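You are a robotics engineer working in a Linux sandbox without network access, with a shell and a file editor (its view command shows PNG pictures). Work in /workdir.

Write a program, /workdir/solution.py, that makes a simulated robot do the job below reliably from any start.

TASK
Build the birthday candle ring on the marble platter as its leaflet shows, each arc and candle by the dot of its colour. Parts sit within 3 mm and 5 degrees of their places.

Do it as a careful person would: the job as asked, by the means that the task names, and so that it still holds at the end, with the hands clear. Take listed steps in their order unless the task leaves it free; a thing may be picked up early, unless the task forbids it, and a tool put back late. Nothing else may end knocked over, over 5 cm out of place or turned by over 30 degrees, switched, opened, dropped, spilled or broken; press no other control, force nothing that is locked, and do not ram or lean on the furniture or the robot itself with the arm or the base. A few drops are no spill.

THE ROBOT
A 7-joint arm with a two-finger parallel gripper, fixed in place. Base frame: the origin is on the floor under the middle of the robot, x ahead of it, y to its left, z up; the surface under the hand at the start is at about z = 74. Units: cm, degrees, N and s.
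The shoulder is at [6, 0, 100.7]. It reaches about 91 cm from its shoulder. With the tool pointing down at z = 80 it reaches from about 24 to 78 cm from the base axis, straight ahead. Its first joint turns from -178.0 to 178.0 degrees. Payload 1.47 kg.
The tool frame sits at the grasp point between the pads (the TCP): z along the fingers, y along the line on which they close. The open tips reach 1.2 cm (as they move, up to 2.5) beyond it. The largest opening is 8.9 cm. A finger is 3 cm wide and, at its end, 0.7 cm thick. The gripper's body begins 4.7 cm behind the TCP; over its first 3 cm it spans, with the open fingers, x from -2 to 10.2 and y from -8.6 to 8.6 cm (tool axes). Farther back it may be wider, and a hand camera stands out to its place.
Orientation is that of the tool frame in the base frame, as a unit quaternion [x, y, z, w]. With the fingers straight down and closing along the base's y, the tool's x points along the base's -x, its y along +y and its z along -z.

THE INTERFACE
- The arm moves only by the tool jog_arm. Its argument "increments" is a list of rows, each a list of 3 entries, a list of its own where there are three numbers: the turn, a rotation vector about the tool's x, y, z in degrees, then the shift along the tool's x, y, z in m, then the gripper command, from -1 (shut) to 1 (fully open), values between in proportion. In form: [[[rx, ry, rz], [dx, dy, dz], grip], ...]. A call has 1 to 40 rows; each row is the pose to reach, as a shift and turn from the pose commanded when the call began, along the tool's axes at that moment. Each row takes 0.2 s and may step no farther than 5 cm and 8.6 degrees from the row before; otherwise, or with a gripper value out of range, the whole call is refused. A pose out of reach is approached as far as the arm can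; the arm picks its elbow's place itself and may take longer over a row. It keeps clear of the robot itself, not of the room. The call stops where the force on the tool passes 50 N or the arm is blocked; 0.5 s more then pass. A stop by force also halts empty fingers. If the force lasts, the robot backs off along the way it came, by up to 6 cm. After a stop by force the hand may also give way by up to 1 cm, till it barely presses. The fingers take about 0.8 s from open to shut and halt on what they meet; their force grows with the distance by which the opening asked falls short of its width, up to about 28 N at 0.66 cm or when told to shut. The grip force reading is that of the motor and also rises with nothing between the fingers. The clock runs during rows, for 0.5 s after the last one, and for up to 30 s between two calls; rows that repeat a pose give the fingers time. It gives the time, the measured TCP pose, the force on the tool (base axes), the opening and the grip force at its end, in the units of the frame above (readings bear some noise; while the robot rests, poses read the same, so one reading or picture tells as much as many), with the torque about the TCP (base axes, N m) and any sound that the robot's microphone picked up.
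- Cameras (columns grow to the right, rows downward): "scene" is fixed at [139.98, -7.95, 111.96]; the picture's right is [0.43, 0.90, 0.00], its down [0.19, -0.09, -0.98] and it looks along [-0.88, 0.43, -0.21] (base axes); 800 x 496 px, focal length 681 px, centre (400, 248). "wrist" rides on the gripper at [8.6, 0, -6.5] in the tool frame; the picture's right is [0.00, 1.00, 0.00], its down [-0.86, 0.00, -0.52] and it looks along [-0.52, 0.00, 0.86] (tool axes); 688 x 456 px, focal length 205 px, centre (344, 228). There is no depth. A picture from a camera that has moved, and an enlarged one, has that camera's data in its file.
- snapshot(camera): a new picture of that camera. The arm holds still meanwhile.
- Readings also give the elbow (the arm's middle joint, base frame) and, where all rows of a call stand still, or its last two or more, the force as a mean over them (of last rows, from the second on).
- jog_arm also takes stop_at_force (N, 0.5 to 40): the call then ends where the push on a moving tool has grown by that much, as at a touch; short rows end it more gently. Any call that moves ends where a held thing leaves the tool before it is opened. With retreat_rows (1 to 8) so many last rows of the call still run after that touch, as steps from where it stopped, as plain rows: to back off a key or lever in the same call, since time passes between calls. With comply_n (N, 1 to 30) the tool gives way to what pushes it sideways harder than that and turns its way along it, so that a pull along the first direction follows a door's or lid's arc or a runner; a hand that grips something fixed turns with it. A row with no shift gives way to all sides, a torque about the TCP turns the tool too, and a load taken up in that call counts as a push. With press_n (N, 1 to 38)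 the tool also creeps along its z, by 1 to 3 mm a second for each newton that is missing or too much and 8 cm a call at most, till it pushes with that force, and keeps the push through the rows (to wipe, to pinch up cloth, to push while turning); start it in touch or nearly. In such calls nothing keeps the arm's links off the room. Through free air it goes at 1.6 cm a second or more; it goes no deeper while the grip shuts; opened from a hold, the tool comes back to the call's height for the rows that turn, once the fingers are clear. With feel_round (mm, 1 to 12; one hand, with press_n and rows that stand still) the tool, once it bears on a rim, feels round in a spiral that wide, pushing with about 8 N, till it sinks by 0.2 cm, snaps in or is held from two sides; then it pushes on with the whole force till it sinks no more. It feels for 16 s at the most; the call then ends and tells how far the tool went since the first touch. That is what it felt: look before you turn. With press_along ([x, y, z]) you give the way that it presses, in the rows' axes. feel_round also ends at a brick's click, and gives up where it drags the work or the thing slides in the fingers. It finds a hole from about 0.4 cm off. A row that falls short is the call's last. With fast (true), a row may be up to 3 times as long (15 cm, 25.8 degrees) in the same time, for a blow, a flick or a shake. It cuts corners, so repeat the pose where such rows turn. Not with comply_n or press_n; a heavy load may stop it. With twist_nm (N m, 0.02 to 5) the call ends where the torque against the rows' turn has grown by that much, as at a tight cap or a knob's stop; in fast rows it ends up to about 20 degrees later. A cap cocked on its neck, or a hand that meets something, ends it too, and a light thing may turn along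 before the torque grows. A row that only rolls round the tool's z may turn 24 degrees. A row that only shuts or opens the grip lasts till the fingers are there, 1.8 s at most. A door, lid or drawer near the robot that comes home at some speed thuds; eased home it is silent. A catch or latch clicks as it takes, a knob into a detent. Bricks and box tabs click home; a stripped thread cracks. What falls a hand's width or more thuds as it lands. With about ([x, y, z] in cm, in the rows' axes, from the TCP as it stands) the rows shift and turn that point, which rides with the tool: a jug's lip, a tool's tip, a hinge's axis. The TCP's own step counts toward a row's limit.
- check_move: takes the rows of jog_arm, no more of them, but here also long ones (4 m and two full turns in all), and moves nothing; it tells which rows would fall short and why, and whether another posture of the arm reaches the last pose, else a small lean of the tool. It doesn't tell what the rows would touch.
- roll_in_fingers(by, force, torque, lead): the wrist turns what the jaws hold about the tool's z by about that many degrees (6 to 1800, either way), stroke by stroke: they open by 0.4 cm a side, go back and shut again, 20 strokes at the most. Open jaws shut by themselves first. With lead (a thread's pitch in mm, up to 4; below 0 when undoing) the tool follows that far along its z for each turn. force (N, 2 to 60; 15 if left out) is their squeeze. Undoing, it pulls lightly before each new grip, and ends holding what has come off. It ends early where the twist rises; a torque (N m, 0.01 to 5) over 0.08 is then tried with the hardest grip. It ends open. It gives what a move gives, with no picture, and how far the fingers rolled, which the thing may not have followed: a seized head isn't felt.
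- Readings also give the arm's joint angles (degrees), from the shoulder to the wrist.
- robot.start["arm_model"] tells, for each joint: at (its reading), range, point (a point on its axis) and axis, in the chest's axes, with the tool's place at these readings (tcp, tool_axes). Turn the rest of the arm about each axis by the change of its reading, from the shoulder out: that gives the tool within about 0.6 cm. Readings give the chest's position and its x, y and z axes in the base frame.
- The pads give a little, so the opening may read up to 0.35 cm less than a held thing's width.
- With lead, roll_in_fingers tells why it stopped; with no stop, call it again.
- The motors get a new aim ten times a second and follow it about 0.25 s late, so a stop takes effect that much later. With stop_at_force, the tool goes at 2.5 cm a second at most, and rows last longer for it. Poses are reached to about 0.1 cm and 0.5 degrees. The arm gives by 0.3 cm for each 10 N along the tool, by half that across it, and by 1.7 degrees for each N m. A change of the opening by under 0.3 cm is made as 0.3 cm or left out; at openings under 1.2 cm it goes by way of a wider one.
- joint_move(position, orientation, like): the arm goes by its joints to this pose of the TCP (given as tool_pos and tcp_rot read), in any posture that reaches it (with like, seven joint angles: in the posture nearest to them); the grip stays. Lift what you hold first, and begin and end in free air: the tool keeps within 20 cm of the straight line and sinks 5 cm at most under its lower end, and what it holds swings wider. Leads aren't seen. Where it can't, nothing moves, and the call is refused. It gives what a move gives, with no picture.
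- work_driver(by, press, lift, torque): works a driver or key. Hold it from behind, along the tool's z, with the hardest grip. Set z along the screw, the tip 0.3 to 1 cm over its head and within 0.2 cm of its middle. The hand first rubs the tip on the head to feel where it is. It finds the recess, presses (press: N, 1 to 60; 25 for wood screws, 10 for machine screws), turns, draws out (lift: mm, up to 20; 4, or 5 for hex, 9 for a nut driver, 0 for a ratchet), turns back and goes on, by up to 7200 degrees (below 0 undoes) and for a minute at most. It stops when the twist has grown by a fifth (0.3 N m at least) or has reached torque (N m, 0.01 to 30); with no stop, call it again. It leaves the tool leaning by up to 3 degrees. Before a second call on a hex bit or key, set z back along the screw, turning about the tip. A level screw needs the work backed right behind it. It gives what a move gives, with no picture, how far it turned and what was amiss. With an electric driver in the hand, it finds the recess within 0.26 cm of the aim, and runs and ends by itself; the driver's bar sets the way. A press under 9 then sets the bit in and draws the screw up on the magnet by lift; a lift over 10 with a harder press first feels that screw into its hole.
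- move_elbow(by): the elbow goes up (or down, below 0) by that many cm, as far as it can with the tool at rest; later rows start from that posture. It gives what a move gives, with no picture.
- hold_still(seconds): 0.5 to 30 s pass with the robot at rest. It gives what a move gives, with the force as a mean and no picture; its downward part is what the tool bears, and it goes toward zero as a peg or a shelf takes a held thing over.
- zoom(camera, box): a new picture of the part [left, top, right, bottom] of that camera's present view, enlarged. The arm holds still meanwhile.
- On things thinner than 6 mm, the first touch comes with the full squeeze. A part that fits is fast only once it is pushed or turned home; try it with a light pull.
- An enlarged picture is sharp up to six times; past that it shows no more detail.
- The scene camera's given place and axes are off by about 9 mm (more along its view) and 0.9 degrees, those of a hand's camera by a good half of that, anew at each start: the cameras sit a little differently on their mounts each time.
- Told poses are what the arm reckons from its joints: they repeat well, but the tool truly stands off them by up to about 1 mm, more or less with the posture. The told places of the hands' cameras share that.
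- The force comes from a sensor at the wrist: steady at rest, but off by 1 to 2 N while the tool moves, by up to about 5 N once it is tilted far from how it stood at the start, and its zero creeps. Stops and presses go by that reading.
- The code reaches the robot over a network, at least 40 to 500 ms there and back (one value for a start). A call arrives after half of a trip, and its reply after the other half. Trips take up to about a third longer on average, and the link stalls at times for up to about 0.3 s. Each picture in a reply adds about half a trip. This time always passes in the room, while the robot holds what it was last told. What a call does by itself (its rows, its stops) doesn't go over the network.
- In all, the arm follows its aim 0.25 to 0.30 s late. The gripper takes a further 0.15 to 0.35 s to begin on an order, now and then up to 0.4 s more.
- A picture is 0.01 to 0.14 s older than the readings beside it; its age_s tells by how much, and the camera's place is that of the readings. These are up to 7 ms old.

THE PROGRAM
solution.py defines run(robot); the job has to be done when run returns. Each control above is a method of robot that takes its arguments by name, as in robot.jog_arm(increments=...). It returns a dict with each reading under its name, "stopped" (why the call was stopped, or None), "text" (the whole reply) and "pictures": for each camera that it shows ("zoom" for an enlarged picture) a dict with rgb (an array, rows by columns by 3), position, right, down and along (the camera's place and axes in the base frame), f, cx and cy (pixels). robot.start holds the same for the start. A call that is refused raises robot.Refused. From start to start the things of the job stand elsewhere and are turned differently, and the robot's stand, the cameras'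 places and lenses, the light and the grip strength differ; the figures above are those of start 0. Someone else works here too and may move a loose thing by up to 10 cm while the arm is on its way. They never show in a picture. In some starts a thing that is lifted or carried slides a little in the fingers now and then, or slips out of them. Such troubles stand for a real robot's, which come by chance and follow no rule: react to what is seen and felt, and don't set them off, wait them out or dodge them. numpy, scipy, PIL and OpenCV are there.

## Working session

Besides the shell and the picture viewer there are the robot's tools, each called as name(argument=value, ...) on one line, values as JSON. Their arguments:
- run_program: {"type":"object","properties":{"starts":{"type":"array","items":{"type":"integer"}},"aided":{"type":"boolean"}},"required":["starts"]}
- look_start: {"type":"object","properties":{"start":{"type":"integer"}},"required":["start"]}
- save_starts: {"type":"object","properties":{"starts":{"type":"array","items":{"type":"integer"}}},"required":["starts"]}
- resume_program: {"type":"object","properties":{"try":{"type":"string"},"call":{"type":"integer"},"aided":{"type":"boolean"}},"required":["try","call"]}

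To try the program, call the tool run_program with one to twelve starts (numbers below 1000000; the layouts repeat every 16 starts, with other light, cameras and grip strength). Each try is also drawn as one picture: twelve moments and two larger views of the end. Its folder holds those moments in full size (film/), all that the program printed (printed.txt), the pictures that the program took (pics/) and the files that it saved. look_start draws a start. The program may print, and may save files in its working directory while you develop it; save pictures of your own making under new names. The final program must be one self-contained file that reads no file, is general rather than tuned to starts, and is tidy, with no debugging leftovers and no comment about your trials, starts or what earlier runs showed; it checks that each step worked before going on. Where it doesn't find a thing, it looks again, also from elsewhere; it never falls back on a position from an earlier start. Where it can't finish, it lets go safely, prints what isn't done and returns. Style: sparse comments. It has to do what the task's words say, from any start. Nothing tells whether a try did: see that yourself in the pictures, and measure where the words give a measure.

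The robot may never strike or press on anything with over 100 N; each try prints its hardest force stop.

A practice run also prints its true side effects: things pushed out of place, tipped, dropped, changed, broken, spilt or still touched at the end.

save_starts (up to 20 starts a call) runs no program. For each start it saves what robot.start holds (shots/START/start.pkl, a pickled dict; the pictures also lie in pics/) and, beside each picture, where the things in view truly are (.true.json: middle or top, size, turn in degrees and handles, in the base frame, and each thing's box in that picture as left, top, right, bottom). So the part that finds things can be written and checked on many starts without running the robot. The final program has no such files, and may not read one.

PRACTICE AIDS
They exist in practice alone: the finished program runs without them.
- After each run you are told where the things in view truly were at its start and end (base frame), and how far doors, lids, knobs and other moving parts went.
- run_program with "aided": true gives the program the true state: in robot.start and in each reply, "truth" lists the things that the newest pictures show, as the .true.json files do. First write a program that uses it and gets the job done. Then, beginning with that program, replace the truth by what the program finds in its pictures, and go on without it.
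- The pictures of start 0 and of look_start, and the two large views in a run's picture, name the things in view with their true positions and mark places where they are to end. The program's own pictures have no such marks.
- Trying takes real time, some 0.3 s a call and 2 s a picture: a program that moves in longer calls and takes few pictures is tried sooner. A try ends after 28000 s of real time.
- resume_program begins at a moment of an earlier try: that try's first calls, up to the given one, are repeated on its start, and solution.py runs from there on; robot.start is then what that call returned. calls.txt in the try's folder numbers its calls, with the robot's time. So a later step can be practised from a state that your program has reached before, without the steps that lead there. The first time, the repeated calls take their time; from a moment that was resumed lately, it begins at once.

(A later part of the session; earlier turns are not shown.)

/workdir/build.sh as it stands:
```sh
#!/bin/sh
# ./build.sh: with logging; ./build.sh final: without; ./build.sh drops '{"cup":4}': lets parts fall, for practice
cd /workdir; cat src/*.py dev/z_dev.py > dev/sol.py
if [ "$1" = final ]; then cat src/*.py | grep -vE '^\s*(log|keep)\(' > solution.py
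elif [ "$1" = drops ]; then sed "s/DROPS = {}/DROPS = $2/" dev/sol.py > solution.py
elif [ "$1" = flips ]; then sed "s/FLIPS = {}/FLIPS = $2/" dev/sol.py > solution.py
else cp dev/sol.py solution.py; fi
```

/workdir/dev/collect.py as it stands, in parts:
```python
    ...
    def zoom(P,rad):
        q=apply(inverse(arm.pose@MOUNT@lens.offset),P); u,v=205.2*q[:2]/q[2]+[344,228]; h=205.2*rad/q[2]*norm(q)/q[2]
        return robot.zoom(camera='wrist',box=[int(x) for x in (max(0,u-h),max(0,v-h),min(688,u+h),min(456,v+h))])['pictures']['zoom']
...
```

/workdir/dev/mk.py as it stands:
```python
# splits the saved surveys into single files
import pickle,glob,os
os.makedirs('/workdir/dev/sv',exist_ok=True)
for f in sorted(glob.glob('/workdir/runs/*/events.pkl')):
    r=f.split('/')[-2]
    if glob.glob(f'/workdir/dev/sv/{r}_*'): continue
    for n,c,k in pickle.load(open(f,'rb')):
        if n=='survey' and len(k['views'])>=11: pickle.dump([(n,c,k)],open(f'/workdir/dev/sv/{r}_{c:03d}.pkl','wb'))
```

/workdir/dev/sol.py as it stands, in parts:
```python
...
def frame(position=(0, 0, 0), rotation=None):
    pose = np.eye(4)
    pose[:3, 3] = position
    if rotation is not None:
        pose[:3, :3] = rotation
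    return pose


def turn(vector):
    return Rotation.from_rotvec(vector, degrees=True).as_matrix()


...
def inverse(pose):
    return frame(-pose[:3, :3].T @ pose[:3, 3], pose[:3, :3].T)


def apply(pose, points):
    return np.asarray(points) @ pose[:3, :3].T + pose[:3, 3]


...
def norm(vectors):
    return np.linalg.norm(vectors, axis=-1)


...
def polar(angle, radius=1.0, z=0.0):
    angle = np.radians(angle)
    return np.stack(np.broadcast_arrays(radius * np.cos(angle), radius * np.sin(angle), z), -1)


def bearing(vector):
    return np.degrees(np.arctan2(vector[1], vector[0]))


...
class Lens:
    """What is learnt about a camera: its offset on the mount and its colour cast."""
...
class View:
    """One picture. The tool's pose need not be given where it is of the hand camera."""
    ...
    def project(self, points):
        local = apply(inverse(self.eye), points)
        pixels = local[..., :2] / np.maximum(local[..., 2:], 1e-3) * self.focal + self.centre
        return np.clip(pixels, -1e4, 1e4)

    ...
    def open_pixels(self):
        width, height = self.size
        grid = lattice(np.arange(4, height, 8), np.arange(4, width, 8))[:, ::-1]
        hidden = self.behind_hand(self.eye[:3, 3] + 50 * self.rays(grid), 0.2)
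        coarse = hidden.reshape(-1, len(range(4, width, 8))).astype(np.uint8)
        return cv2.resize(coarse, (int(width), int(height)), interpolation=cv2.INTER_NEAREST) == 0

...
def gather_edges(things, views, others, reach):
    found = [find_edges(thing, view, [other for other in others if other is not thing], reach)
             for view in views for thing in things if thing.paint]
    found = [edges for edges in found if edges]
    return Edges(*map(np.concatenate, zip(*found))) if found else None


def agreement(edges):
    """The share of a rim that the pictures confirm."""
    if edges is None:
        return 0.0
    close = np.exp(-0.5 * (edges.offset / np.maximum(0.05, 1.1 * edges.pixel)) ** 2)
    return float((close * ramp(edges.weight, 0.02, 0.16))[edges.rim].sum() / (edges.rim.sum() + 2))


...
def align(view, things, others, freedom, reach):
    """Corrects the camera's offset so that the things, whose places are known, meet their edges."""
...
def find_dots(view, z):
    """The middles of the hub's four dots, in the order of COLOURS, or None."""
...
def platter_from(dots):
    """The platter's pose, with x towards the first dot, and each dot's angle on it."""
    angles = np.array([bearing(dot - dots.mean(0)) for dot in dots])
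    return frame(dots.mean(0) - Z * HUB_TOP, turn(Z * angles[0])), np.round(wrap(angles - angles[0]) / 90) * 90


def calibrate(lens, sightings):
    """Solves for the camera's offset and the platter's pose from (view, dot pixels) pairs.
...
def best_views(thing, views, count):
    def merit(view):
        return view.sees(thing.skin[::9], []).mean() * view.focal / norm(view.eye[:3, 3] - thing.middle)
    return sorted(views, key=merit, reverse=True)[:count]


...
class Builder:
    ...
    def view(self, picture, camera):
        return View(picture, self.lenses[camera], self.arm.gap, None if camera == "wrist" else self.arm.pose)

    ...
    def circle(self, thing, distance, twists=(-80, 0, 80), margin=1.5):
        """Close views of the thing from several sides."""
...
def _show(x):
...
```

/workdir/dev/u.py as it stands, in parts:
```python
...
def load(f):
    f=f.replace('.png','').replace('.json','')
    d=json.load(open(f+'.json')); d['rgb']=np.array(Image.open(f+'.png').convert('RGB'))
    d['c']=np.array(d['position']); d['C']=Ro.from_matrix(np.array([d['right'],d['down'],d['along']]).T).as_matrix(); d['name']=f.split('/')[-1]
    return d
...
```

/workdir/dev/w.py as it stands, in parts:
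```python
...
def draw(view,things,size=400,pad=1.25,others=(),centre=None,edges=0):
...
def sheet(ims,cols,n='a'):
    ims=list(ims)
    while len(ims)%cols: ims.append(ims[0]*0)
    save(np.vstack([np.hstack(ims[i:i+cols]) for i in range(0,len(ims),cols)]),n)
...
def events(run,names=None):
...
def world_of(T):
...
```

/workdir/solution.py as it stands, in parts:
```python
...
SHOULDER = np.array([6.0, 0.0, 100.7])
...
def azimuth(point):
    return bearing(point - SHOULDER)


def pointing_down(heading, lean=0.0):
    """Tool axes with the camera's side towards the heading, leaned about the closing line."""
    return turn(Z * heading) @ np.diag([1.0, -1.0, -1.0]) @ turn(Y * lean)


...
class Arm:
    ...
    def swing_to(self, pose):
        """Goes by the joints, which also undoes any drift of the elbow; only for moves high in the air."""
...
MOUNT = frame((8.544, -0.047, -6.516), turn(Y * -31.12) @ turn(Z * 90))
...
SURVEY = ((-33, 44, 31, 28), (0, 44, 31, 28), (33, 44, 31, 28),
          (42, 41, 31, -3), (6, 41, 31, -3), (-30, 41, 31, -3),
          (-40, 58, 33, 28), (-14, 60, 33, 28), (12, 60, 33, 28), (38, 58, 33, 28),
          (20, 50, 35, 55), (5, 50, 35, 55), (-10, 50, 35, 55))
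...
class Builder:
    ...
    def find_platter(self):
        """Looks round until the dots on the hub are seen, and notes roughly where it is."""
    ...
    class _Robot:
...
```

```bash
cd /workdir/dev && export OMP_NUM_THREADS=1 OPENBLAS_NUM_THREADS=1 && python3 mk.py && ls sv | grep 019 | sed 's/019_start//;s/.pkl//' | tr '\n' ' ' && cat > t22.py <<'E'
from w import *
e=next(events(sorted(glob.glob('sv/019_start28*'))[2])); W=world_of(e.things)
V=best_views(W.platter[1],e.views,6)
print([(t.kind,t.paint,round(agreement(gather_edges([t],V,W.built,.1)),2)) for t in W.built])
sheet([draw(v,W.built,330,1.2) for v in V[::2]],3)
E
python3 t22.py
```

```text
23_047 23_094 23_162 23_294 23_365 23_516 23_585 23_658 23_718 23_776 23_866 28_047 28_094 28_164 28_237 28_276 28_319 28_364 9_047 9_093 9_1039 9_1105 9_1182 9_1248 9_1330 9_1398 9_1468 9_1536 9_1636 9_173 9_319 9_379 9_427 9_469 9_516 9_564 9_606 9_673 9_843 9_911 9_973 [('marble', None, 0.0), ('hub', 'wood', 0.57), ('dot', 'yellow', 0.15), ('pin', 'yellow', 0.13), ('dot', 'red', 0.53), ('pin', 'yellow', 0.52), ('dot', 'blue', 0.55), ('pin', 'yellow', 0.56), ('dot', 'green', 0.54), ('pin', 'yellow', 0.6), ('arc', 'yellow', 0.34)]Traceback (most recent call last):
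  File "/workdir/dev/t22.py", line 5, in <module>
    sheet([draw(v,W.built,330,1.2) for v in V[::2]],3)
           ~~~~^^^^^^^^^^^^^^^^^^^
  File "/workdir/dev/w.py", line 12, in draw
    p,o,_,rim=outline(t,view,300); seen=view.sees(p,[x for x in list(others)+list(things) if x is not t])
              ~~~~~~~^^^^^^^^^^^^
  File "/workdir/dev/sol.py", line 536, in outline
    paint = np.where(shape.bare[index], PAINTS.index("wood"), PAINTS.index(thing.paint))
                                                              ~~~~~~~~~~~~^^^^^^^^^^^^^
ValueError: tuple.index(x): x not in tuple
```

View /workdir/v/a.png

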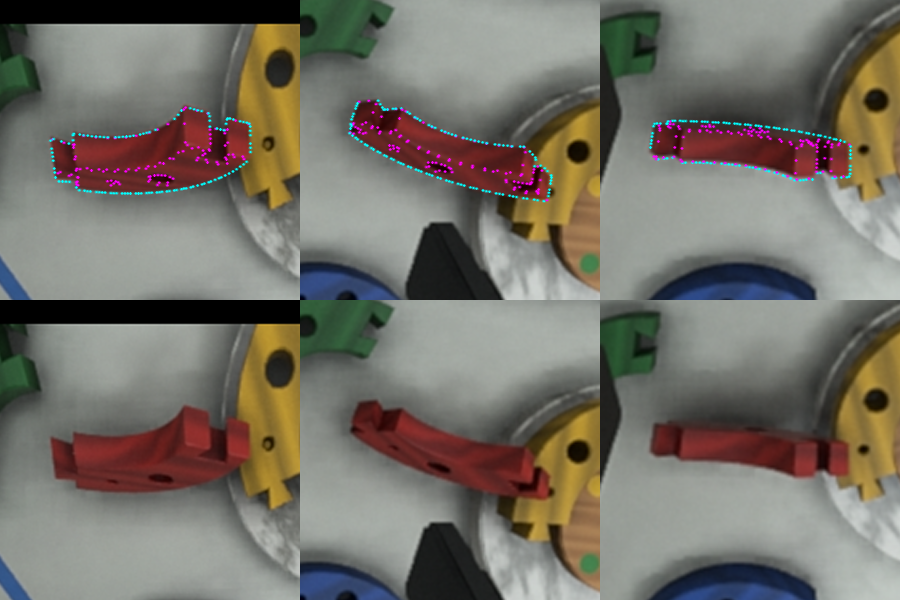

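```bash
cd /workdir && awk -F'[][ ]' '($2>=94 && $2<=240)' runs/019_start28/log.txt | grep -vE 'swung|joints|route|STOP|found <[a-z]* (candle|cup|rack)' | cut -c1-135; cd dev; export OMP_NUM_THREADS=1 OPENBLAS_NUM_THREADS=1; cat > t22.py <<'E'
from w import *
import copy
e=next(events('sv/019_start28_094.pkl')); W=world_of(e.things)
v=e.views[1]; print(v.lens.white)
P=v.paints; m=np.uint8(np.clip(sum(P[i][...,None]*np.array(c) for i,c in enumerate([(255,255,0),(255,0,0),(0,0,255),(0,255,0),(130,70,20),(255,255,255)])),0,255))
sheet([v.rgb,m],2)
E
python3 t22.py
```

```text
[94 33s] tracked 0.83 [28.25,45.49,74.0]r[-0.0,-0.0,134.4]
[94 38s] leaflet 384 [16.79,72.57,87.25] -1.06 38.12
[94 41s] found <yellow arc [13.01,26.62,74.0] t0.0 b74> 0.87 0
[94 43s] found <red arc [6.14,41.42,74.0] t0.0 b42> 0.85 0
[94 44s] found <blue arc [1.49,32.75,74.0] t0.0 b30> 0.87 0
[94 45s] found <green arc [2.81,49.44,74.0] t0.0 b39> 0.94 0
[94 45s] found <red hat [28.11,30.15,74.0] t0.0 b-143> 0.90 0
[94 48s] found <cream stem [36.25,29.0,74.0] t0.0 b-55> 0.79 0
[96 49s] PLAN <yellow arc [13.01,26.62,74.0] t0.0 b74> ('arc', 'yellow') 6.30 5.89 [0.0,-39.0] [0.0,-9.0]
[99 49s] look <yellow arc [12.88,26.49,74.0] t0.0 b74> 0.56 [-0.13,-0.13,-0.0]
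[102 49s] at grasp [0.02,-0.01,-0.04]r[-0.2,0.2,-0.0] [-0.1,0.3,-0.1]
[103 49s] gap 4.35 [-0.28,0.16,0.01]
[104 49s] gripped 0.56 [-0.01,0.01,-0.0]r[-0.0,0.0,1.2]
[107 49s] platter 0.65 [0.09,-0.22,0.0]
[109 49s] hold 4.35 0 0.84 0.91 [-0.05,-0.01,0.05]r[-0.1,0.0,-0.2] 
[111 49s] pushed [0.06,0.12,1.27] [-0.6,1.9,0.7]
[112 49s] pushed [0.05,0.08,1.22] [-0.3,1.2,0.5]
[113 49s] felt [-0.25,0.23,-0.08] [0.01,1.03,5.89] [-0.3, 0.0, 0.8] [-0.27, 0.12, -1.31]
[118 49s] sits ('arc', 'yellow') 0.66 0.29 1.69
[120 50s] PLAN <red arc [6.14,41.42,74.0] t0.0 b42> ('arc', 'red') 6.52 5.89 [0.0,73.0] [0.0,58.0]
[123 50s] look <red arc [6.27,41.25,74.0] t0.0 b43> 0.58 [0.13,-0.17,-0.0]
[126 50s] at grasp [-0.01,-0.02,0.04]r[0.0,0.0,0.0] [-0.1,0.2,0.0]
[127 50s] gap 4.35 [-0.19,0.15,0.0]
[128 50s] gripped 0.45 [0.05,-0.05,-0.0]r[-0.0,0.0,-2.1]
[129 50s] TEST DROP <red arc [17.88,42.92,80.17] t0.1 b22>
[131 50s] TROUBLE [('arc', 'red')] test drop
[164 51s] tracked 0.66 [28.25,45.46,74.0]r[-0.0,-0.0,134.4]
[164 52s] sits ('arc', 'yellow') 0.57 0.02 0.93
[164 55s] leaflet 192 [18.96,73.04,87.25] -1.08 36.62
[164 65s] found <red arc [17.88,42.96,78.05] t1.9 b18> 0.82 0
[164 66s] found <blue arc [1.61,32.75,74.0] t0.0 b30> 0.90 0
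[164 66s] found <green arc [2.8,49.44,74.0] t0.0 b38> 0.90 0
[164 67s] found <red hat [28.15,30.11,74.0] t0.0 b-116> 0.89 0
[164 95s] found <cream stem [36.23,28.97,74.0] t0.0 b-21> 0.74 9
[166 95s] PLAN <red arc [17.88,42.96,78.05] t1.9 b18> ('arc', 'red') 4.51 5.89 [2.0,76.0] [0.0,69.0]
[169 96s] look <red arc [17.87,42.96,78.09] t1.1 b18> 0.90 [-0.01,-0.0,0.04]
[172 96s] at grasp [0.01,0.06,-0.03]r[-0.4,0.1,-0.1] [0.1,0.1,-0.2]
[173 96s] gap 4.35 [-0.01,0.14,-0.04]
[174 96s] gripped 0.85 [-0.04,0.01,-0.0]r[0.0,0.0,-0.9]
[177 96s] platter 0.55 [-0.26,-0.02,0.0]
[179 96s] hold 4.35 0 0.94 1.00 [0.02,-0.02,0.07]r[0.1,-1.0,-0.2] 
[181 96s] pushed [0.1,-0.03,1.7] [1.5,-0.5,1.1]
[182 96s] pushed [0.03,-0.01,1.73] [1.2,0.5,1.1]
[183 96s] felt [-0.44,0.15,1.18] [1.9,0.47,7.09] [6.0, 2.2, 6.1] [-0.53, 0.15, -0.51]
[185 97s] platter 0.64 [0.16,-0.11,-0.0]
[187 97s] hold 4.42 0 0.36 0.69 [-0.29,-0.05,-0.15]r[0.3,5.0,-0.4] SLID
[187 97s] hold 4.42 -8 0.36 0.69 [-0.29,-0.05,-0.15]r[0.2,4.9,-0.4] SLID
[187 97s] hold 4.42 8 0.36 0.69 [-0.29,-0.05,-0.14]r[0.3,5.0,-0.3] SLID
[187 97s] hold 4.42 -18 0.36 0.69 [-0.29,-0.05,-0.15]r[0.2,4.9,-0.4] 
[187 97s] hold 4.42 18 0.36 0.70 [-0.29,-0.05,-0.14]r[0.3,5.0,-0.3] SLID
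[187 98s] hold 4.42 -30 0.36 0.28 [1.32,0.01,-0.11]r[0.5,-34.4,1.9] 
[187 98s] hold 4.42 30 0.36 0.72 [-0.3,-0.05,-0.14]r[0.3,5.1,-0.3] SLID
[189 98s] pushed [-0.25,-0.06,1.45] [0.2,-0.2,0.9]
[190 98s] pushed [-0.28,-0.09,1.47] [0.4,0.2,0.2]
[191 98s] felt [0.37,-0.36,1.06] [1.92,-0.05,7.12] [0.6, 1.3, 0.1] [0.66, -0.3, -0.4]
[193 98s] platter 0.61 [-0.03,-0.1,0.0]
[195 98s] hold 4.42 0 0.36 0.65 [-0.24,-0.07,0.12]r[0.4,7.7,0.0] SLID
[195 98s] hold 4.42 -8 0.36 0.63 [-0.24,-0.07,0.12]r[0.4,7.7,-0.0] 
[195 98s] hold 4.42 8 0.36 0.66 [-0.25,-0.08,0.12]r[0.4,7.8,0.1] SLID
[195 99s] hold 4.42 -18 0.36 0.37 [0.6,0.01,-0.16]r[-0.0,-12.9,0.2] 
[195 99s] hold 4.42 18 0.36 0.67 [-0.25,-0.08,0.11]r[0.4,7.8,0.2] SLID
[195 99s] hold 4.42 -30 0.36 0.37 [1.34,0.04,-0.26]r[1.2,-38.2,4.9] 
[195 99s] hold 4.42 30 0.36 0.66 [-0.26,-0.09,0.11]r[0.3,7.8,0.2] 
[197 99s] pushed [0.05,0.02,1.39] [0.5,0.3,0.6]
[198 99s] pushed [0.09,0.08,1.39] [0.9,-0.1,0.7]
[199 99s] felt [0.42,0.36,1.09] [1.72,-0.21,7.42] [-0.6, 0.7, 6.7] [0.34, 0.3, -0.28]
[200 99s] TROUBLE [('arc', 'red')] the part does not go into its seat
[237 100s] tracked 0.56 [28.26,45.52,74.0]r[-0.0,-0.0,134.5]
[237 100s] sits ('arc', 'yellow') 0.58 0.37 6.23
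[237 104s] leaflet 243 [15.93,72.65,87.25] -1.06 36.71
[237 205s] found <blue arc [1.59,32.77,74.0] t0.0 b30> 0.89 0
[237 206s] found <green arc [2.82,49.45,74.0] t0.0 b38> 0.89 0
[237 206s] found <red hat [28.14,30.14,74.0] t0.0 b-116> 0.90 0
[237 212s] found <cream stem [36.36,29.04,74.0] t0.0 b-96> 0.78 0
[237 212s] TROUBLE [('arc', 'yellow')] the part is not to be seen
[188. 194. 182.]
```

View /workdir/v/a.png

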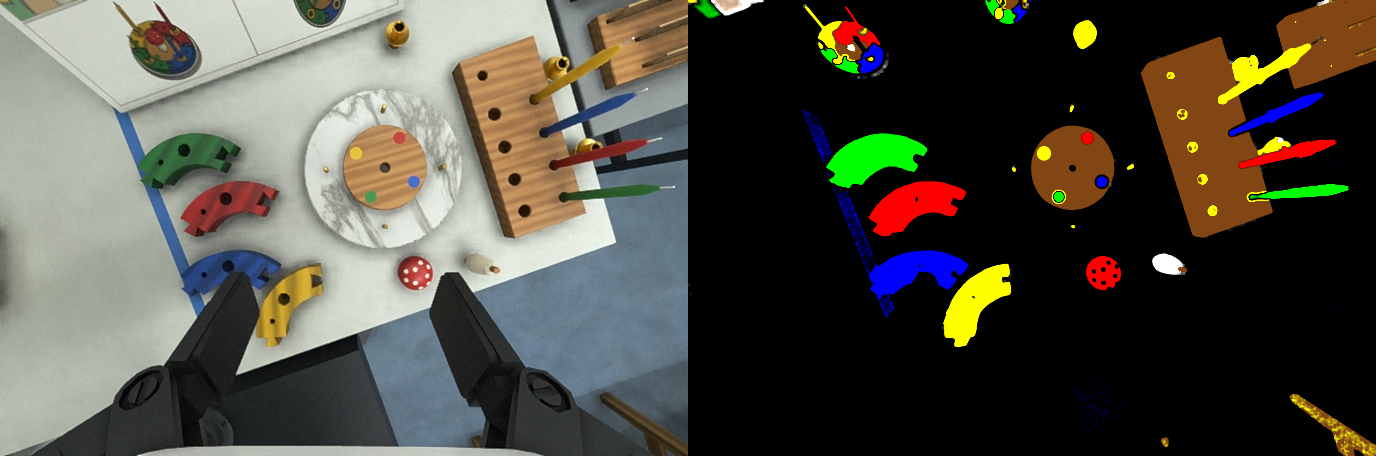

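```bash
cd /workdir && grep -h calibrated runs/01[1589]_*/log.txt | cut -d' ' -f4- | cut -c1-150; echo; grep -E 'look|gripped' runs/019_start28/log.txt | head -2; for d in runs/01[159]_*; do echo -n "$(basename $d) "; grep -E ' look ' $d/log.txt | awk '{s+=$(NF-1);n++} END {printf "%.2f ", s/n}'; grep -E ' platter [0-9]' $d/log.txt | tr -d '[]' | awk '{split($NF,a,","); s+=sqrt(a[1]^2+a[2]^2); n++} END {printf "%.3f\n", s/n}'; done
```

```text
[29.49,50.23,74.04]r[0.0,0.0,136.8] [0.02,0.02,0.01,0.02,0.02,0.03,0.05,0.04,0.02] [-0.14,0.08,-0.14]r[0.1,0.4,-0.0]
[39.54,-32.75,74.04]r[0.0,0.0,45.3] [0.01,0.02,0.01,0.04,0.05,0.03,0.02,0.03,0.02] [0.34,-0.14,0.04]r[-0.6,-0.0,-0.3]
[31.45,48.36,73.99]r[0.0,0.0,138.1] [0.02,0.01,0.01,0.04,0.02,0.06,0.04,0.03,0.04] [0.41,-0.04,0.16]r[0.0,-0.2,0.1]
[28.51,52.72,73.92]r[0.0,0.0,141.9] [0.01,0.02,0.02,0.03,0.03,0.04,0.03,0.02,0.03,0.05] [0.05,0.35,0.36]r[-0.0,-0.0,-0.4]
[40.87,-19.18,74.01]r[0.0,0.0,47.2] [0.01,0.02,0.02,0.08,0.04,0.05,0.03,0.06] [-0.14,-0.67,-1.16]r[-0.1,0.1,0.4]
[28.19,49.46,73.94]r[0.0,0.0,125.1] [0.01,0.01,0.01,0.03,0.02,0.03,0.03,0.04,0.03] [-0.41,-0.2,-0.5]r[0.2,-0.3,0.1]
[22.54,52.49,74.0]r[0.0,0.0,135.0] [0.01,0.01,0.02,0.03,0.02,0.03,0.04,0.02,0.03] [0.37,-0.22,-0.47]r[-0.1,-0.2,0.3]
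[17.4,49.24,73.98]r[0.0,0.0,133.7] [0.01,0.01,0.01,0.01,0.01,0.01,0.02] [0.04,-0.29,0.51]r[0.3,-0.1,0.3]
[27.41,54.04,73.9]r[0.0,0.0,126.2] [0.02,0.02,0.01,0.05,0.01,0.05,0.04,0.03,0.05,0.02] [0.31,-0.29,0.6]r[-0.2,-0.0,-0.2]
[32.62,47.5,74.02]r[0.0,0.0,134.9] [0.01,0.01,0.02,0.02,0.03,0.02,0.02,0.02,0.02] [-0.17,-0.22,0.35]r[0.1,-0.3,-0.3]
[44.18,-23.63,74.04]r[0.0,0.0,48.5] [0.01,0.01,0.02,0.02,0.02,0.02,0.03,0.04] [-0.33,-0.89,-0.53]r[-0.2,0.7,-0.0]
[37.45,47.48,74.03]r[0.0,0.0,135.0] [0.03,0.03,0.03,0.04,0.02,0.03,0.04,0.03,0.04,0.08] [-0.2,0.13,-0.09]r[0.2,-0.7,-0.2]
[40.89,-31.8,74.0]r[0.0,0.0,49.4] [0.04,0.03,0.03,0.06,0.01,0.12,0.05,0.05,0.02] [0.46,-0.02,0.84]r[-0.5,0.5,-0.4]
[31.53,48.37,73.97]r[0.0,0.0,138.0] [0.02,0.01,0.05,0.05,0.02,0.03,0.05,0.03,0.11] [0.2,0.08,-0.03]r[-0.3,-0.6,-0.3]
[40.0,-33.59,73.94]r[0.0,0.0,48.8] [0.04,0.02,0.06,0.02,0.06,0.09,0.07,0.06,0.09] [0.07,0.11,-0.43]r[-0.3,-0.3,0.0]
[28.2,45.52,74.0]r[0.0,0.0,134.5] [0.05,0.04,0.06,0.04,0.12,0.03,0.12] [-0.05,0.41,0.63]r[0.7,0.1,-0.2]
[28.45,52.86,73.95]r[0.0,0.0,142.0] [0.01,0.02,0.01,0.07,0.03,0.03,0.03,0.03,0.03,0.07] [0.25,0.51,0.03]r[0.0,0.1,0.0]

[53 32s] look <yellow arc [6.63,25.76,74.0] t0.0 b44> 0.58 [-0.05,-0.08,0.0]
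[58 32s] gripped 0.53 [0.03,-0.01,-0.0]r[0.0,-0.0,0.0]
011_start18 0.86 0.027
011_start22 0.81 0.066
011_start24 0.85 0.054
011_start25 0.86 0.037
011_start27 0.87 0.070
011_start30 0.88 0.038
015_start17 0.86 0.039
015_start19 0.85 0.032
015_start21 0.81 0.043
015_start26 0.88 0.034
015_start29 0.85 0.066
015_start31 0.85 0.057
019_start23 0.87 0.061
019_start28 0.66 0.199
019_start9 0.88 0.060
```

```bash
cd /workdir/dev; export OMP_NUM_THREADS=1 OPENBLAS_NUM_THREADS=1; cat > t25.py <<'E'
from w import *
import sol,sys
def calviews(run):
    fs=sorted(glob.glob(f'/workdir/runs/{run}/pics/*.png'),key=lambda f:int(f.split('/')[-1].split('_')[0]))[2:]
    i=[k for k,f in enumerate(fs) if 'zoom' in f][0]; L=Lens(); Z_=[];Wd=[]
    while 'zoom' in fs[i]: Z_.append(View(load(fs[i]),L,8.88)); i+=1
    while 'wrist' in fs[i]: Wd.append(View(load(fs[i]),L,8.88)); i+=1
    return L,Z_,Wd
if __name__=='__main__':
    L,Zv,Wd=calviews(sys.argv[1]); S=[];ims=[]
    for v in Zv+Wd:
        d=find_dots(v,77.2)
        if d is not None: S.append((v,v.project(d)))
        print(int(d is not None),end='')
        if v in Zv:
            im=v.rgb.copy()
            for q in (v.project(d) if d is not None else []): cv2.circle(im,tuple(np.int32(q).tolist()),3,(255,255,255),-1)
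            ims.append(cv2.resize(im,(400,400)))
    for v in Zv:
        P=v.paints; ims.append(cv2.resize(np.uint8(np.clip(sum(P[i][...,None]*np.array(c) for i,c in enumerate([(255,255,0),(255,0,0),(0,0,255),(0,255,0),(130,70,20),(255,255,255)]))+~v.open_pixels[...,None]*60,0,255)),(400,400)))
    p,a,e=calibrate(L,S); print(sol._show(p),e,sol._show(L.offset))
    sheet(ims,3)
E
python3 t25.py 019_start28
```

```text
1111110000000010[28.2,45.52,74.0]r[0.0,0.0,134.5] [0.048 0.042 0.057 0.042 0.116 0.035 0.122] [-0.05,0.41,0.63]r[0.7,0.1,-0.2]
```

View /workdir/v/a.png

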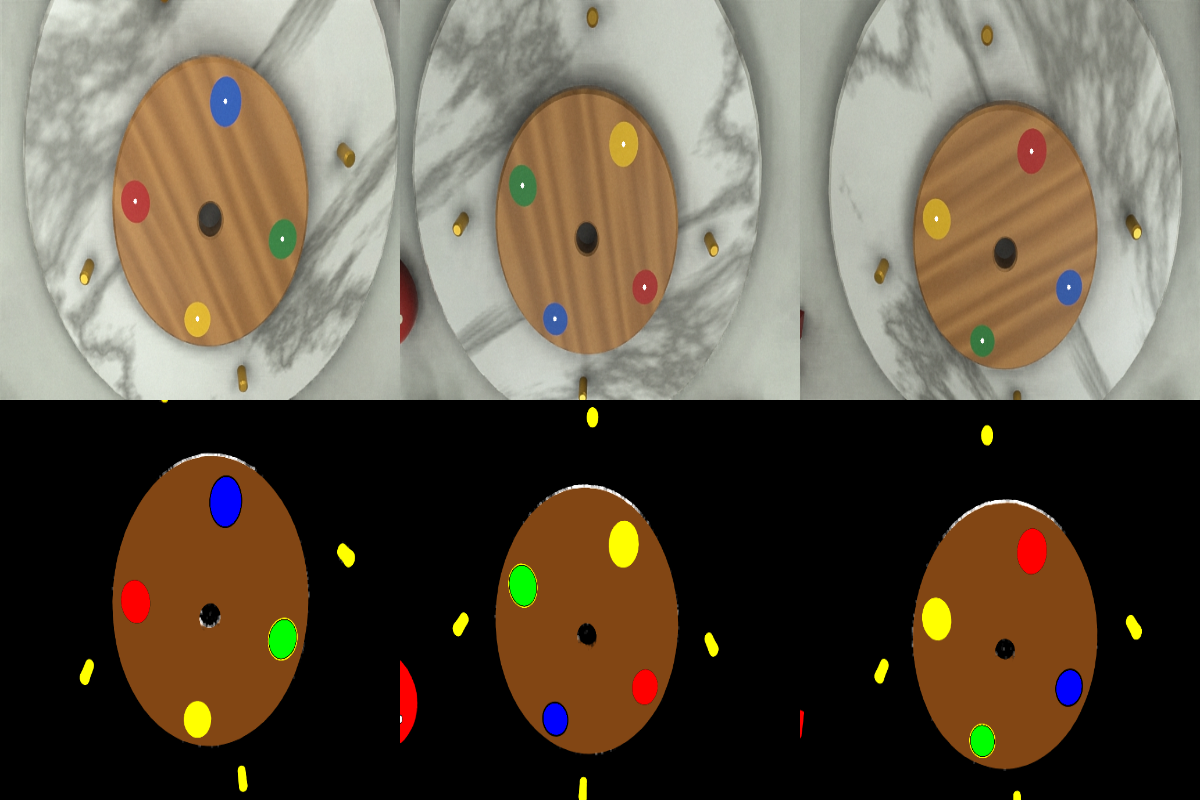

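```bash
cd /workdir/dev; export OMP_NUM_THREADS=1 OPENBLAS_NUM_THREADS=1; cat > t26.py <<'E'
from t25 import *
import os
if not os.path.exists('sight.pkl'):
    D={}
    for r in sorted(glob.glob('/workdir/runs/01[1589]_*')):
        L,Zv,Wd=calviews(r.split('/')[-1]); S=[]
        for v in Zv+Wd:
            d=find_dots(v,77.2)
            if d is not None: S.append((v.told,(v.project(d)-v.centre)/v.focal,v in Zv))
        v=Zv[0]; D[r.split('/')[-1]]=(S,platter_from(find_dots(v,77.2)),Wd[0].focal)
    pickle.dump(D,open('sight.pkl','wb'))
D=pickle.load(open('sight.pkl','rb'))
def solve(S,rough,ang,free):
    def mis(x):
        P=x[6:9]+polar(x[9]+ang,4.2,3.22); e=np.zeros(2); e[free]=x[10:]; out=[]
        for T,uv,_ in S:
            q=apply(inverse(T@frame(x[:3],turn(x[3:6]))),P); n=q[:,:2]/q[:,2:]; n=n*(1+e[0]+e[1]*(n**2).sum(1))[:,None]
            out.append((n-uv)*q[:,2].mean())
        return np.array(out)
    x=least_squares(lambda x:np.r_[mis(x).ravel()/.03,x[:6]/.7,(x[8]-74)/.3],[0]*6+[*rough[:3,3],bearing(rough[:3,0])]+[0]*len(free),loss='soft_l1').x
    return x,mis(x)
if __name__=='__main__':
  for r,(S,(rough,ang),f) in D.items():
    print(r,len(S),round(f),end=' ')
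    for free in ([],[0],[1],[0,1]):
        x,m=solve(S,rough,ang,free); print(f'| {norm(m)[:3].mean():.3f} {norm(m)[3:].mean():.3f}',x[10:],end=' ')
    print()
  S,(rough,ang),f=D['019_start28']; x,m=solve(S,rough,ang,[]); print(np.round(m.reshape(len(m),-1),2))
E
python3 t26.py; cat ../runs/019_start28/pics/0[12]*_zoom.json | head -c 900
```

```text
011_start18 9 205 | 0.013 0.022 [] | 0.013 0.021 [0.007] | 0.013 0.022 [0.] | 0.013 0.021 [0.007 0.   ] 
011_start22 9 205 | 0.011 0.025 [] | 0.011 0.024 [0.007] | 0.011 0.025 [-0.] | 0.011 0.024 [0.007 0.   ] 
011_start24 9 205 | 0.011 0.029 [] | 0.010 0.028 [-0.008] | 0.012 0.029 [0.] | 0.010 0.028 [-0.008  0.   ] 
011_start25 10 205 | 0.016 0.025 [] | 0.015 0.025 [-0.007] | 0.013 0.023 [-0.001] | 0.014 0.023 [-0.004 -0.001] 
011_start27 8 205 | 0.016 0.047 [] | 0.015 0.047 [-0.005] | 0.016 0.046 [-0.002] | 0.015 0.046 [-0.002 -0.002] 
011_start30 9 205 | 0.009 0.024 [] | 0.009 0.024 [-0.003] | 0.009 0.024 [-0.] | 0.009 0.024 [-0.003 -0.   ] 
015_start17 9 205 | 0.010 0.021 [] | 0.010 0.021 [-0.001] | 0.010 0.020 [-0.001] | 0.010 0.020 [ 0.    -0.001] 
015_start19 7 205 | 0.010 0.012 [] | 0.010 0.012 [-0.001] | 0.010 0.012 [-0.] | 0.010 0.012 [-0. -0.] 
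015_start21 10 205 | 0.014 0.025 [] | 0.014 0.025 [0.007] | 0.014 0.025 [-0.] | 0.014 0.025 [ 0.007 -0.   ] 
015_start26 9 205 | 0.012 0.018 [] | 0.012 0.018 [0.001] | 0.011 0.017 [-0.001] | 0.011 0.017 [ 0.002 -0.001] 
015_start29 8 205 | 0.012 0.020 [] | 0.011 0.020 [-0.002] | 0.011 0.019 [-0.001] | 0.011 0.019 [-0.001 -0.001] 
015_start31 10 205 | 0.030 0.031 [] | 0.030 0.031 [0.001] | 0.027 0.029 [-0.001] | 0.027 0.029 [ 0.003 -0.001] 
018_start20 9 205 | 0.029 0.040 [] | 0.027 0.037 [-0.011] | 0.030 0.037 [-0.002] | 0.029 0.034 [-0.01  -0.002] 
018_start8 9 205 | 0.023 0.039 [] | 0.023 0.039 [-0.001] | 0.023 0.038 [-0.001] | 0.023 0.038 [ 0.002 -0.001] 
019_start23 9 205 | 0.028 0.054 [] | 0.026 0.054 [-0.004] | 0.026 0.053 [-0.001] | 0.025 0.054 [-0.003 -0.001] 
019_start28 7 205 | 0.045 0.070 [] | 0.032 0.075 [-0.02] | 0.023 0.064 [-0.008] | 0.025 0.063 [ 0.009 -0.008] 
019_start9 10 205 | 0.013 0.033 [] | 0.017 0.031 [-0.009] | 0.013 0.033 [0.] | 0.016 0.031 [-0.01  0.  ] 
[[ 0.01 -0.04  0.06 -0.01 -0.    0.04 -0.05 -0.02]
 [-0.05  0.02 -0.05 -0.03 -0.01 -0.02  0.02  0.  ]
 [ 0.06 -0.04 -0.01 -0.01 -0.03 -0.05  0.01 -0.06]
 [-0.04  0.04 -0.01  0.04  0.01  0.05 -0.03  0.03]
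 [ 0.14  0.08  0.08  0.1   0.06  0.03  0.1   0.03]
 [-0.    0.    0.01  0.01  0.06  0.03  0.05  0.01]
 [-0.03 -0.07 -0.1  -0.08 -0.05 -0.08 -0.03 -0.04]]
{"position": [35.17, 41.49, 99.97], "right": [-0.5847, -0.8112, 0.0034], "down": [-0.695, 0.5031, 0.5137], "along": [-0.4183, 0.298, -0.858], "f": 698.3, "cx": 338.9, "cy": 401.6, "age_s": 0.134}{"position": [20.02, 48.65, 100.06], "right": [0.2671, 0.9637, 0.0006], "down": [0.8254, -0.2291, 0.5159], "along": [0.4973, -0.1373, -0.8566], "f": 663.6, "cx": 344.0, "cy": 397.8, "age_s": 0.124}{"position": [31.94, 54.14, 99.98], "right": [0.9011, -0.4337, -0.0014], "down": [-0.3693, -0.7691, 0.5217], "along": [-0.2273, -0.4695, -0.8532], "f": 678.0, "cx": 340.7, "cy": 403.1, "age_s": 0.137}
```

```bash
cd /workdir/dev; export OMP_NUM_THREADS=1 OPENBLAS_NUM_THREADS=1; cat > t27.py <<'E'
from t26 import *
for r in ('019_start28','019_start23','015_start31','015_start19'):
    S,(rough,ang),f=D[r]; x,m=solve(S,rough,ang,[]); print(r,'all',x[:6])
    y,m=solve(S[:3],rough,ang,[]); print('  close only',y[:6],y[6:]-x[6:],norm(m).mean(1))
    for e in list(events(r,['seat']))[:2]:
        T=[t for t in e.others if t.kind in('marble','hub','dot','pin')]; O=[t for t in e.others if t not in T]
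        mv=frame(x[6:9],turn(Z*x[9]))@inverse(T[0].pose)
        for t in T: t.pose=mv@t.pose
        s=align(e.view,T,O,(1,1,1,3,3,3),.5); print('  seat',round(s,2),sol._show(e.view.lens.offset))
    print('  ages',np.percentile([json.load(open(f)).get('age_s',0) for f in glob.glob(f'/workdir/runs/{r}/pics/*zoom.json')],(0,100)))
E
python3 t27.py; sed -n 6,22p ../runs/019_start28/calls.txt | tr '\n' ';'
```

```text
019_start28 all [-0.051  0.455  0.635  0.775  0.095 -0.145]
  close only [ 0.031  0.204  0.724  0.176 -0.122 -0.1  ] [-0.004  0.011  0.131 -0.095] [0.018 0.018 0.026]
  seat 0.81 [0.12,0.22,0.73]r[0.3,-0.3,-0.4]
  seat 0.79 [0.24,0.33,0.58]r[0.6,-0.1,0.1]
6 8.0 s snapshot;7 8.1 s check_move;8 8.2 s check_move;9 12.3 s jog_arm;10 12.4 s zoom;11 12.5 s check_move;12 12.6 s check_move;13 17.5 s jog_arm;14 19.7 s jog_arm;15 19.7 s zoom;16 19.8 s check_move;17 19.9 s check_move;18 23.9 s jog_arm;19 23.9 s zoom;20 26.1 s joint_move;21 26.2 s snapshot;22 27.6 s joint_move;Traceback (most recent call last):
  File "/workdir/dev/t27.py", line 10, in <module>
    print('  ages',np.percentile([json.load(open(f)).get('age_s',0) for f in glob.glob(f'/workdir/runs/{r}/pics/*zoom.json')],(0,100)))
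                                  ^^^^
NameError: name 'json' is not defined. Did you forget to import 'json'?
```

```bash
cd /workdir && ./build.sh && cat >> solution.py <<'E'
def run(robot):
    B = Builder(_Robot(robot)); W = B.world
    B.find_platter(); out = []
    def pair(tag, shot):
        for k in range(2):
            v = shot(); d = find_dots(v, 77.2)
            out.append((tag, k, v.told, None if d is None else (v.project(d) - v.centre) / v.focal))
            if not k: robot.hold_still(seconds=1.0)
    cv = B.close_view
    B.close_view = lambda p, m: pair(tag, lambda: cv(p, m))
    for tag, tw in ((17, (-100, 0, 100)), (6, (100, 0, -100))):
        B.circle(W.platter[1], tag, tw, 2)
    for aside, r, h, lean in SURVEY:
        heading = azimuth(W.centre) + aside
        rotation = pointing_down(heading, lean); eye = SHOULDER * (1, 1, 0) + polar(heading, r, 74 + h)
        if B.arm.swing_to(frame(eye - rotation @ MOUNT[:3, 3], rotation)): pair(0, B.wide_view)
    _pickle.dump(out, open("cal.pkl", "wb"))
E
```

```text
(no output)
```

resume_program(try="019_start28", call=4)

```text
start 28: the program ran to its end; ended at 92 s after 94 calls; force stops 0; side effects: none; picture: runs/020_start28/film.png
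truly, at the start (base frame, cm): round marble platter middle [28.2, 45.5, 75.7], turned 0.0 degrees; red wooden arc middle [6.0, 47.9, 75.0], turned 42.0 degrees; brass candle cup middle [46.6, 70.1, 75.4], turned -134.0 degrees; red candle middle [50.3, 38.3, 80.0], turned 0.0 degrees; yellow wooden arc middle [6.2, 32.3, 75.0], turned 45.0 degrees; brass candle cup middle [55.5, 38.6, 75.4], turned -142.0 degrees; yellow candle middle [50.3, 47.5, 80.0], turned 0.0 degrees; green wooden arc middle [3.0, 55.9, 75.0], turned 39.0 degrees; brass candle cup middle [35.9, 61.9, 75.4], turned 160.0 degrees; green candle middle [50.3, 33.7, 80.0], turned 0.0 degrees; blue wooden arc middle [2.8, 39.1, 75.0], turned 30.0 degrees; brass candle cup middle [54.4, 50.5, 75.4], turned -113.0 degrees; blue candle middle [50.3, 42.9, 80.0], turned 0.0 degrees; toadstool stem middle [36.2, 29.0, 76.9], turned -57.0 degrees; toadstool hat middle [28.1, 30.1, 75.2], turned 102.0 degrees
truly, at the end (base frame, cm): round marble platter middle [28.2, 45.5, 75.7], turned 0.0 degrees; red wooden arc middle [6.0, 47.9, 75.0], turned 42.0 degrees; brass candle cup middle [46.6, 70.1, 75.4], turned -134.0 degrees; red candle middle [50.3, 38.3, 80.0], turned 0.0 degrees; yellow wooden arc middle [6.2, 32.3, 75.0], turned 45.0 degrees; brass candle cup middle [55.5, 38.6, 75.4], turned -142.0 degrees; yellow candle middle [50.3, 47.5, 80.0], turned 0.0 degrees; green wooden arc middle [3.0, 55.9, 75.0], turned 39.0 degrees; brass candle cup middle [35.9, 61.9, 75.4], turned 160.0 degrees; green candle middle [50.3, 33.7, 80.0], turned 0.0 degrees; blue wooden arc middle [2.8, 39.1, 75.0], turned 30.0 degrees; brass candle cup middle [54.4, 50.5, 75.4], turned -113.0 degrees; blue candle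 middle [50.3, 42.9, 80.0], turned 0.0 degrees; toadstool stem middle [36.2, 29.0, 76.9], turned -57.0 degrees; toadstool hat middle [28.1, 30.1, 75.2], turned 102.0 degrees; candle rack middle [47.5, 43.0, 75.0], turned 0.0 degrees
```

```bash
cd /workdir/dev; export OMP_NUM_THREADS=1 OPENBLAS_NUM_THREADS=1; cat > t27.py <<'E'
from t26 import *
O=pickle.load(open('../runs/020_start28/cal.pkl','rb'))
for a,b in zip(O[::2],O[1::2]):
    if a[3] is not None and b[3] is not None: print(a[0],sol._show(inverse(a[2])@b[2]),np.round((b[3]-a[3]).mean(0)*30,3))
    else: print(a[0],'-',end=' ')
_,(rough,ang),f=D['019_start28']
for tags in ((17,),(6,),(17,6),(17,0),(17,6,0),(0,)):
  for k in (0,1):
    S=[(T,uv,0) for t,kk,T,uv in O if t in tags and kk==k and uv is not None]
    x,m=solve(S,rough,ang,[]); print(tags,k,np.round(x,2),np.round(norm(m).mean(1),2))
E
python3 t27.py
```

```text
17 [0.01,-0.01,-0.02]r[0.0,-0.0,-0.0] [0.001 0.042]
17 [0.0,0.0,0.0]r[-0.0,-0.0,0.0] [-0.005 -0.005]
17 [0.0,0.0,0.0]r[-0.0,-0.0,0.0] [-0.003 -0.011]
6 [-0.0,-0.0,-0.01]r[0.0,0.0,0.0] [-0.011 -0.032]
6 [-0.0,-0.01,-0.0]r[-0.0,-0.0,0.0] [0.005 0.003]
6 [-0.01,0.0,0.0]r[-0.0,0.0,0.0] [ 0.003 -0.   ]
0 [-0.01,-0.03,0.02]r[-0.0,0.0,0.0] [0.012 0.061]
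0 [0.04,0.0,0.0]r[0.0,-0.1,0.0] [-0.032  0.022]
0 [0.05,0.01,0.0]r[0.0,-0.1,0.0] [ 0.086 -0.008]
0 - 0 - 0 - 0 - 0 - 0 - 0 - 0 - 0 [-0.01,0.01,0.01]r[0.0,0.0,-0.1] [-0.022  0.003]
0 - (17,) 0 [  0.01   0.14   0.76   0.06  -0.07  -0.05  28.2   45.52  74.09 134.37] [0.01 0.01 0.01]
(17,) 1 [  0.01   0.12   0.75   0.03  -0.08  -0.03  28.2   45.52  74.09 134.35] [0.01 0.01 0.01]
(6,) 0 [  0.05   0.18   0.75   0.21  -0.12  -0.09  28.18  45.52  74.08 134.37] [0.01 0.01 0.01]
(6,) 1 [  0.06   0.18   0.75   0.2   -0.15  -0.1   28.18  45.52  74.07 134.37] [0.01 0.01 0.01]
(17, 6) 0 [  0.08   0.18   0.72   0.1   -0.22  -0.11  28.19  45.52  74.13 134.37] [0.01 0.01 0.02 0.01 0.02 0.01]
(17, 6) 1 [  0.09   0.18   0.72   0.13  -0.25  -0.1   28.19  45.52  74.12 134.35] [0.01 0.01 0.02 0.01 0.02 0.01]
(17, 0) 0 [  0.02   0.22   0.8    0.33  -0.06  -0.27  28.22  45.51  74.   134.59] [0.01 0.03 0.01 0.01 0.02 0.01 0.03]
(17, 0) 1 [  0.06   0.15   0.83   0.22  -0.16  -0.26  28.21  45.52  73.99 134.52] [0.01 0.02 0.01 0.01 0.02 0.01 0.02]
(17, 6, 0) 0 [  0.04   0.11   0.83   0.11  -0.1   -0.29  28.2   45.51  73.98 134.59] [0.01 0.02 0.01 0.01 0.04 0.01 0.02 0.02 0.02 0.05]
(17, 6, 0) 1 [  0.07   0.12   0.83   0.16  -0.18  -0.27  28.2   45.52  73.99 134.53] [0.01 0.02 0.01 0.02 0.02 0.01 0.01 0.02 0.01 0.03]
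(0,) 0 [  0.07   0.16   0.85   0.24  -0.05  -0.2   28.29  45.5   73.95 134.52] [0.01 0.01 0.01 0.01]
(0,) 1 [  0.07   0.11   0.82   0.23  -0.15  -0.23  28.26  45.55  73.96 134.48] [0.01 0.01 0.   0.01]
```

```bash
cd /workdir/dev; export OMP_NUM_THREADS=1 OPENBLAS_NUM_THREADS=1; cat > t28.py <<'E'
from t26 import *
S,(rough,ang),f=D['019_start28']
x=np.array([0.07,0.12,0.83,0.16,-0.18,-0.27,28.2,45.52,73.99,134.53]); P=x[6:9]+polar(x[9]+ang,4.2,3.22)
for T,uv,_ in S:
    q=apply(inverse(T@frame(x[:3],turn(x[3:6]))),P); print(np.round(((q[:,:2]/q[:,2:]-uv)*q[:,2].mean()).ravel(),2),np.round(uv.mean(0),2))
E
python3 t28.py; for f in $(ls ../runs/019_start28/pics/0[2-5]*_wrist.json | head -13); do python3 -c "import json,sys; print(json.load(open('$f'))['age_s'],end=' ')"; done
```

```text
[0.01 0.01 0.02 0.02 0.01 0.03 0.   0.02] [ 0.03 -0.22]
[-0.03  0.01 -0.02  0.01 -0.02  0.01 -0.02  0.01] [-0.03 -0.2 ]
[ 0.02 -0.02  0.01 -0.01  0.01 -0.01  0.01 -0.02] [ 0.02 -0.17]
[-0.07  0.01 -0.1   0.01 -0.06  0.03 -0.05  0.01] [-1.   -0.02]
[ 0.12  0.02  0.12 -0.    0.12  0.01  0.1   0.03] [ 0.01 -0.31]
[0.33 0.06 0.44 0.09 0.38 0.17 0.29 0.12] [1.03 0.01]
[-0.04 -0.02 -0.08 -0.02 -0.05  0.02 -0.06  0.03] [0.17 0.45]
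0.126 0.143 0.126 0.131 0.115 0.122 0.139 0.139 0.119 0.117 0.138 0.114 0.12 
```

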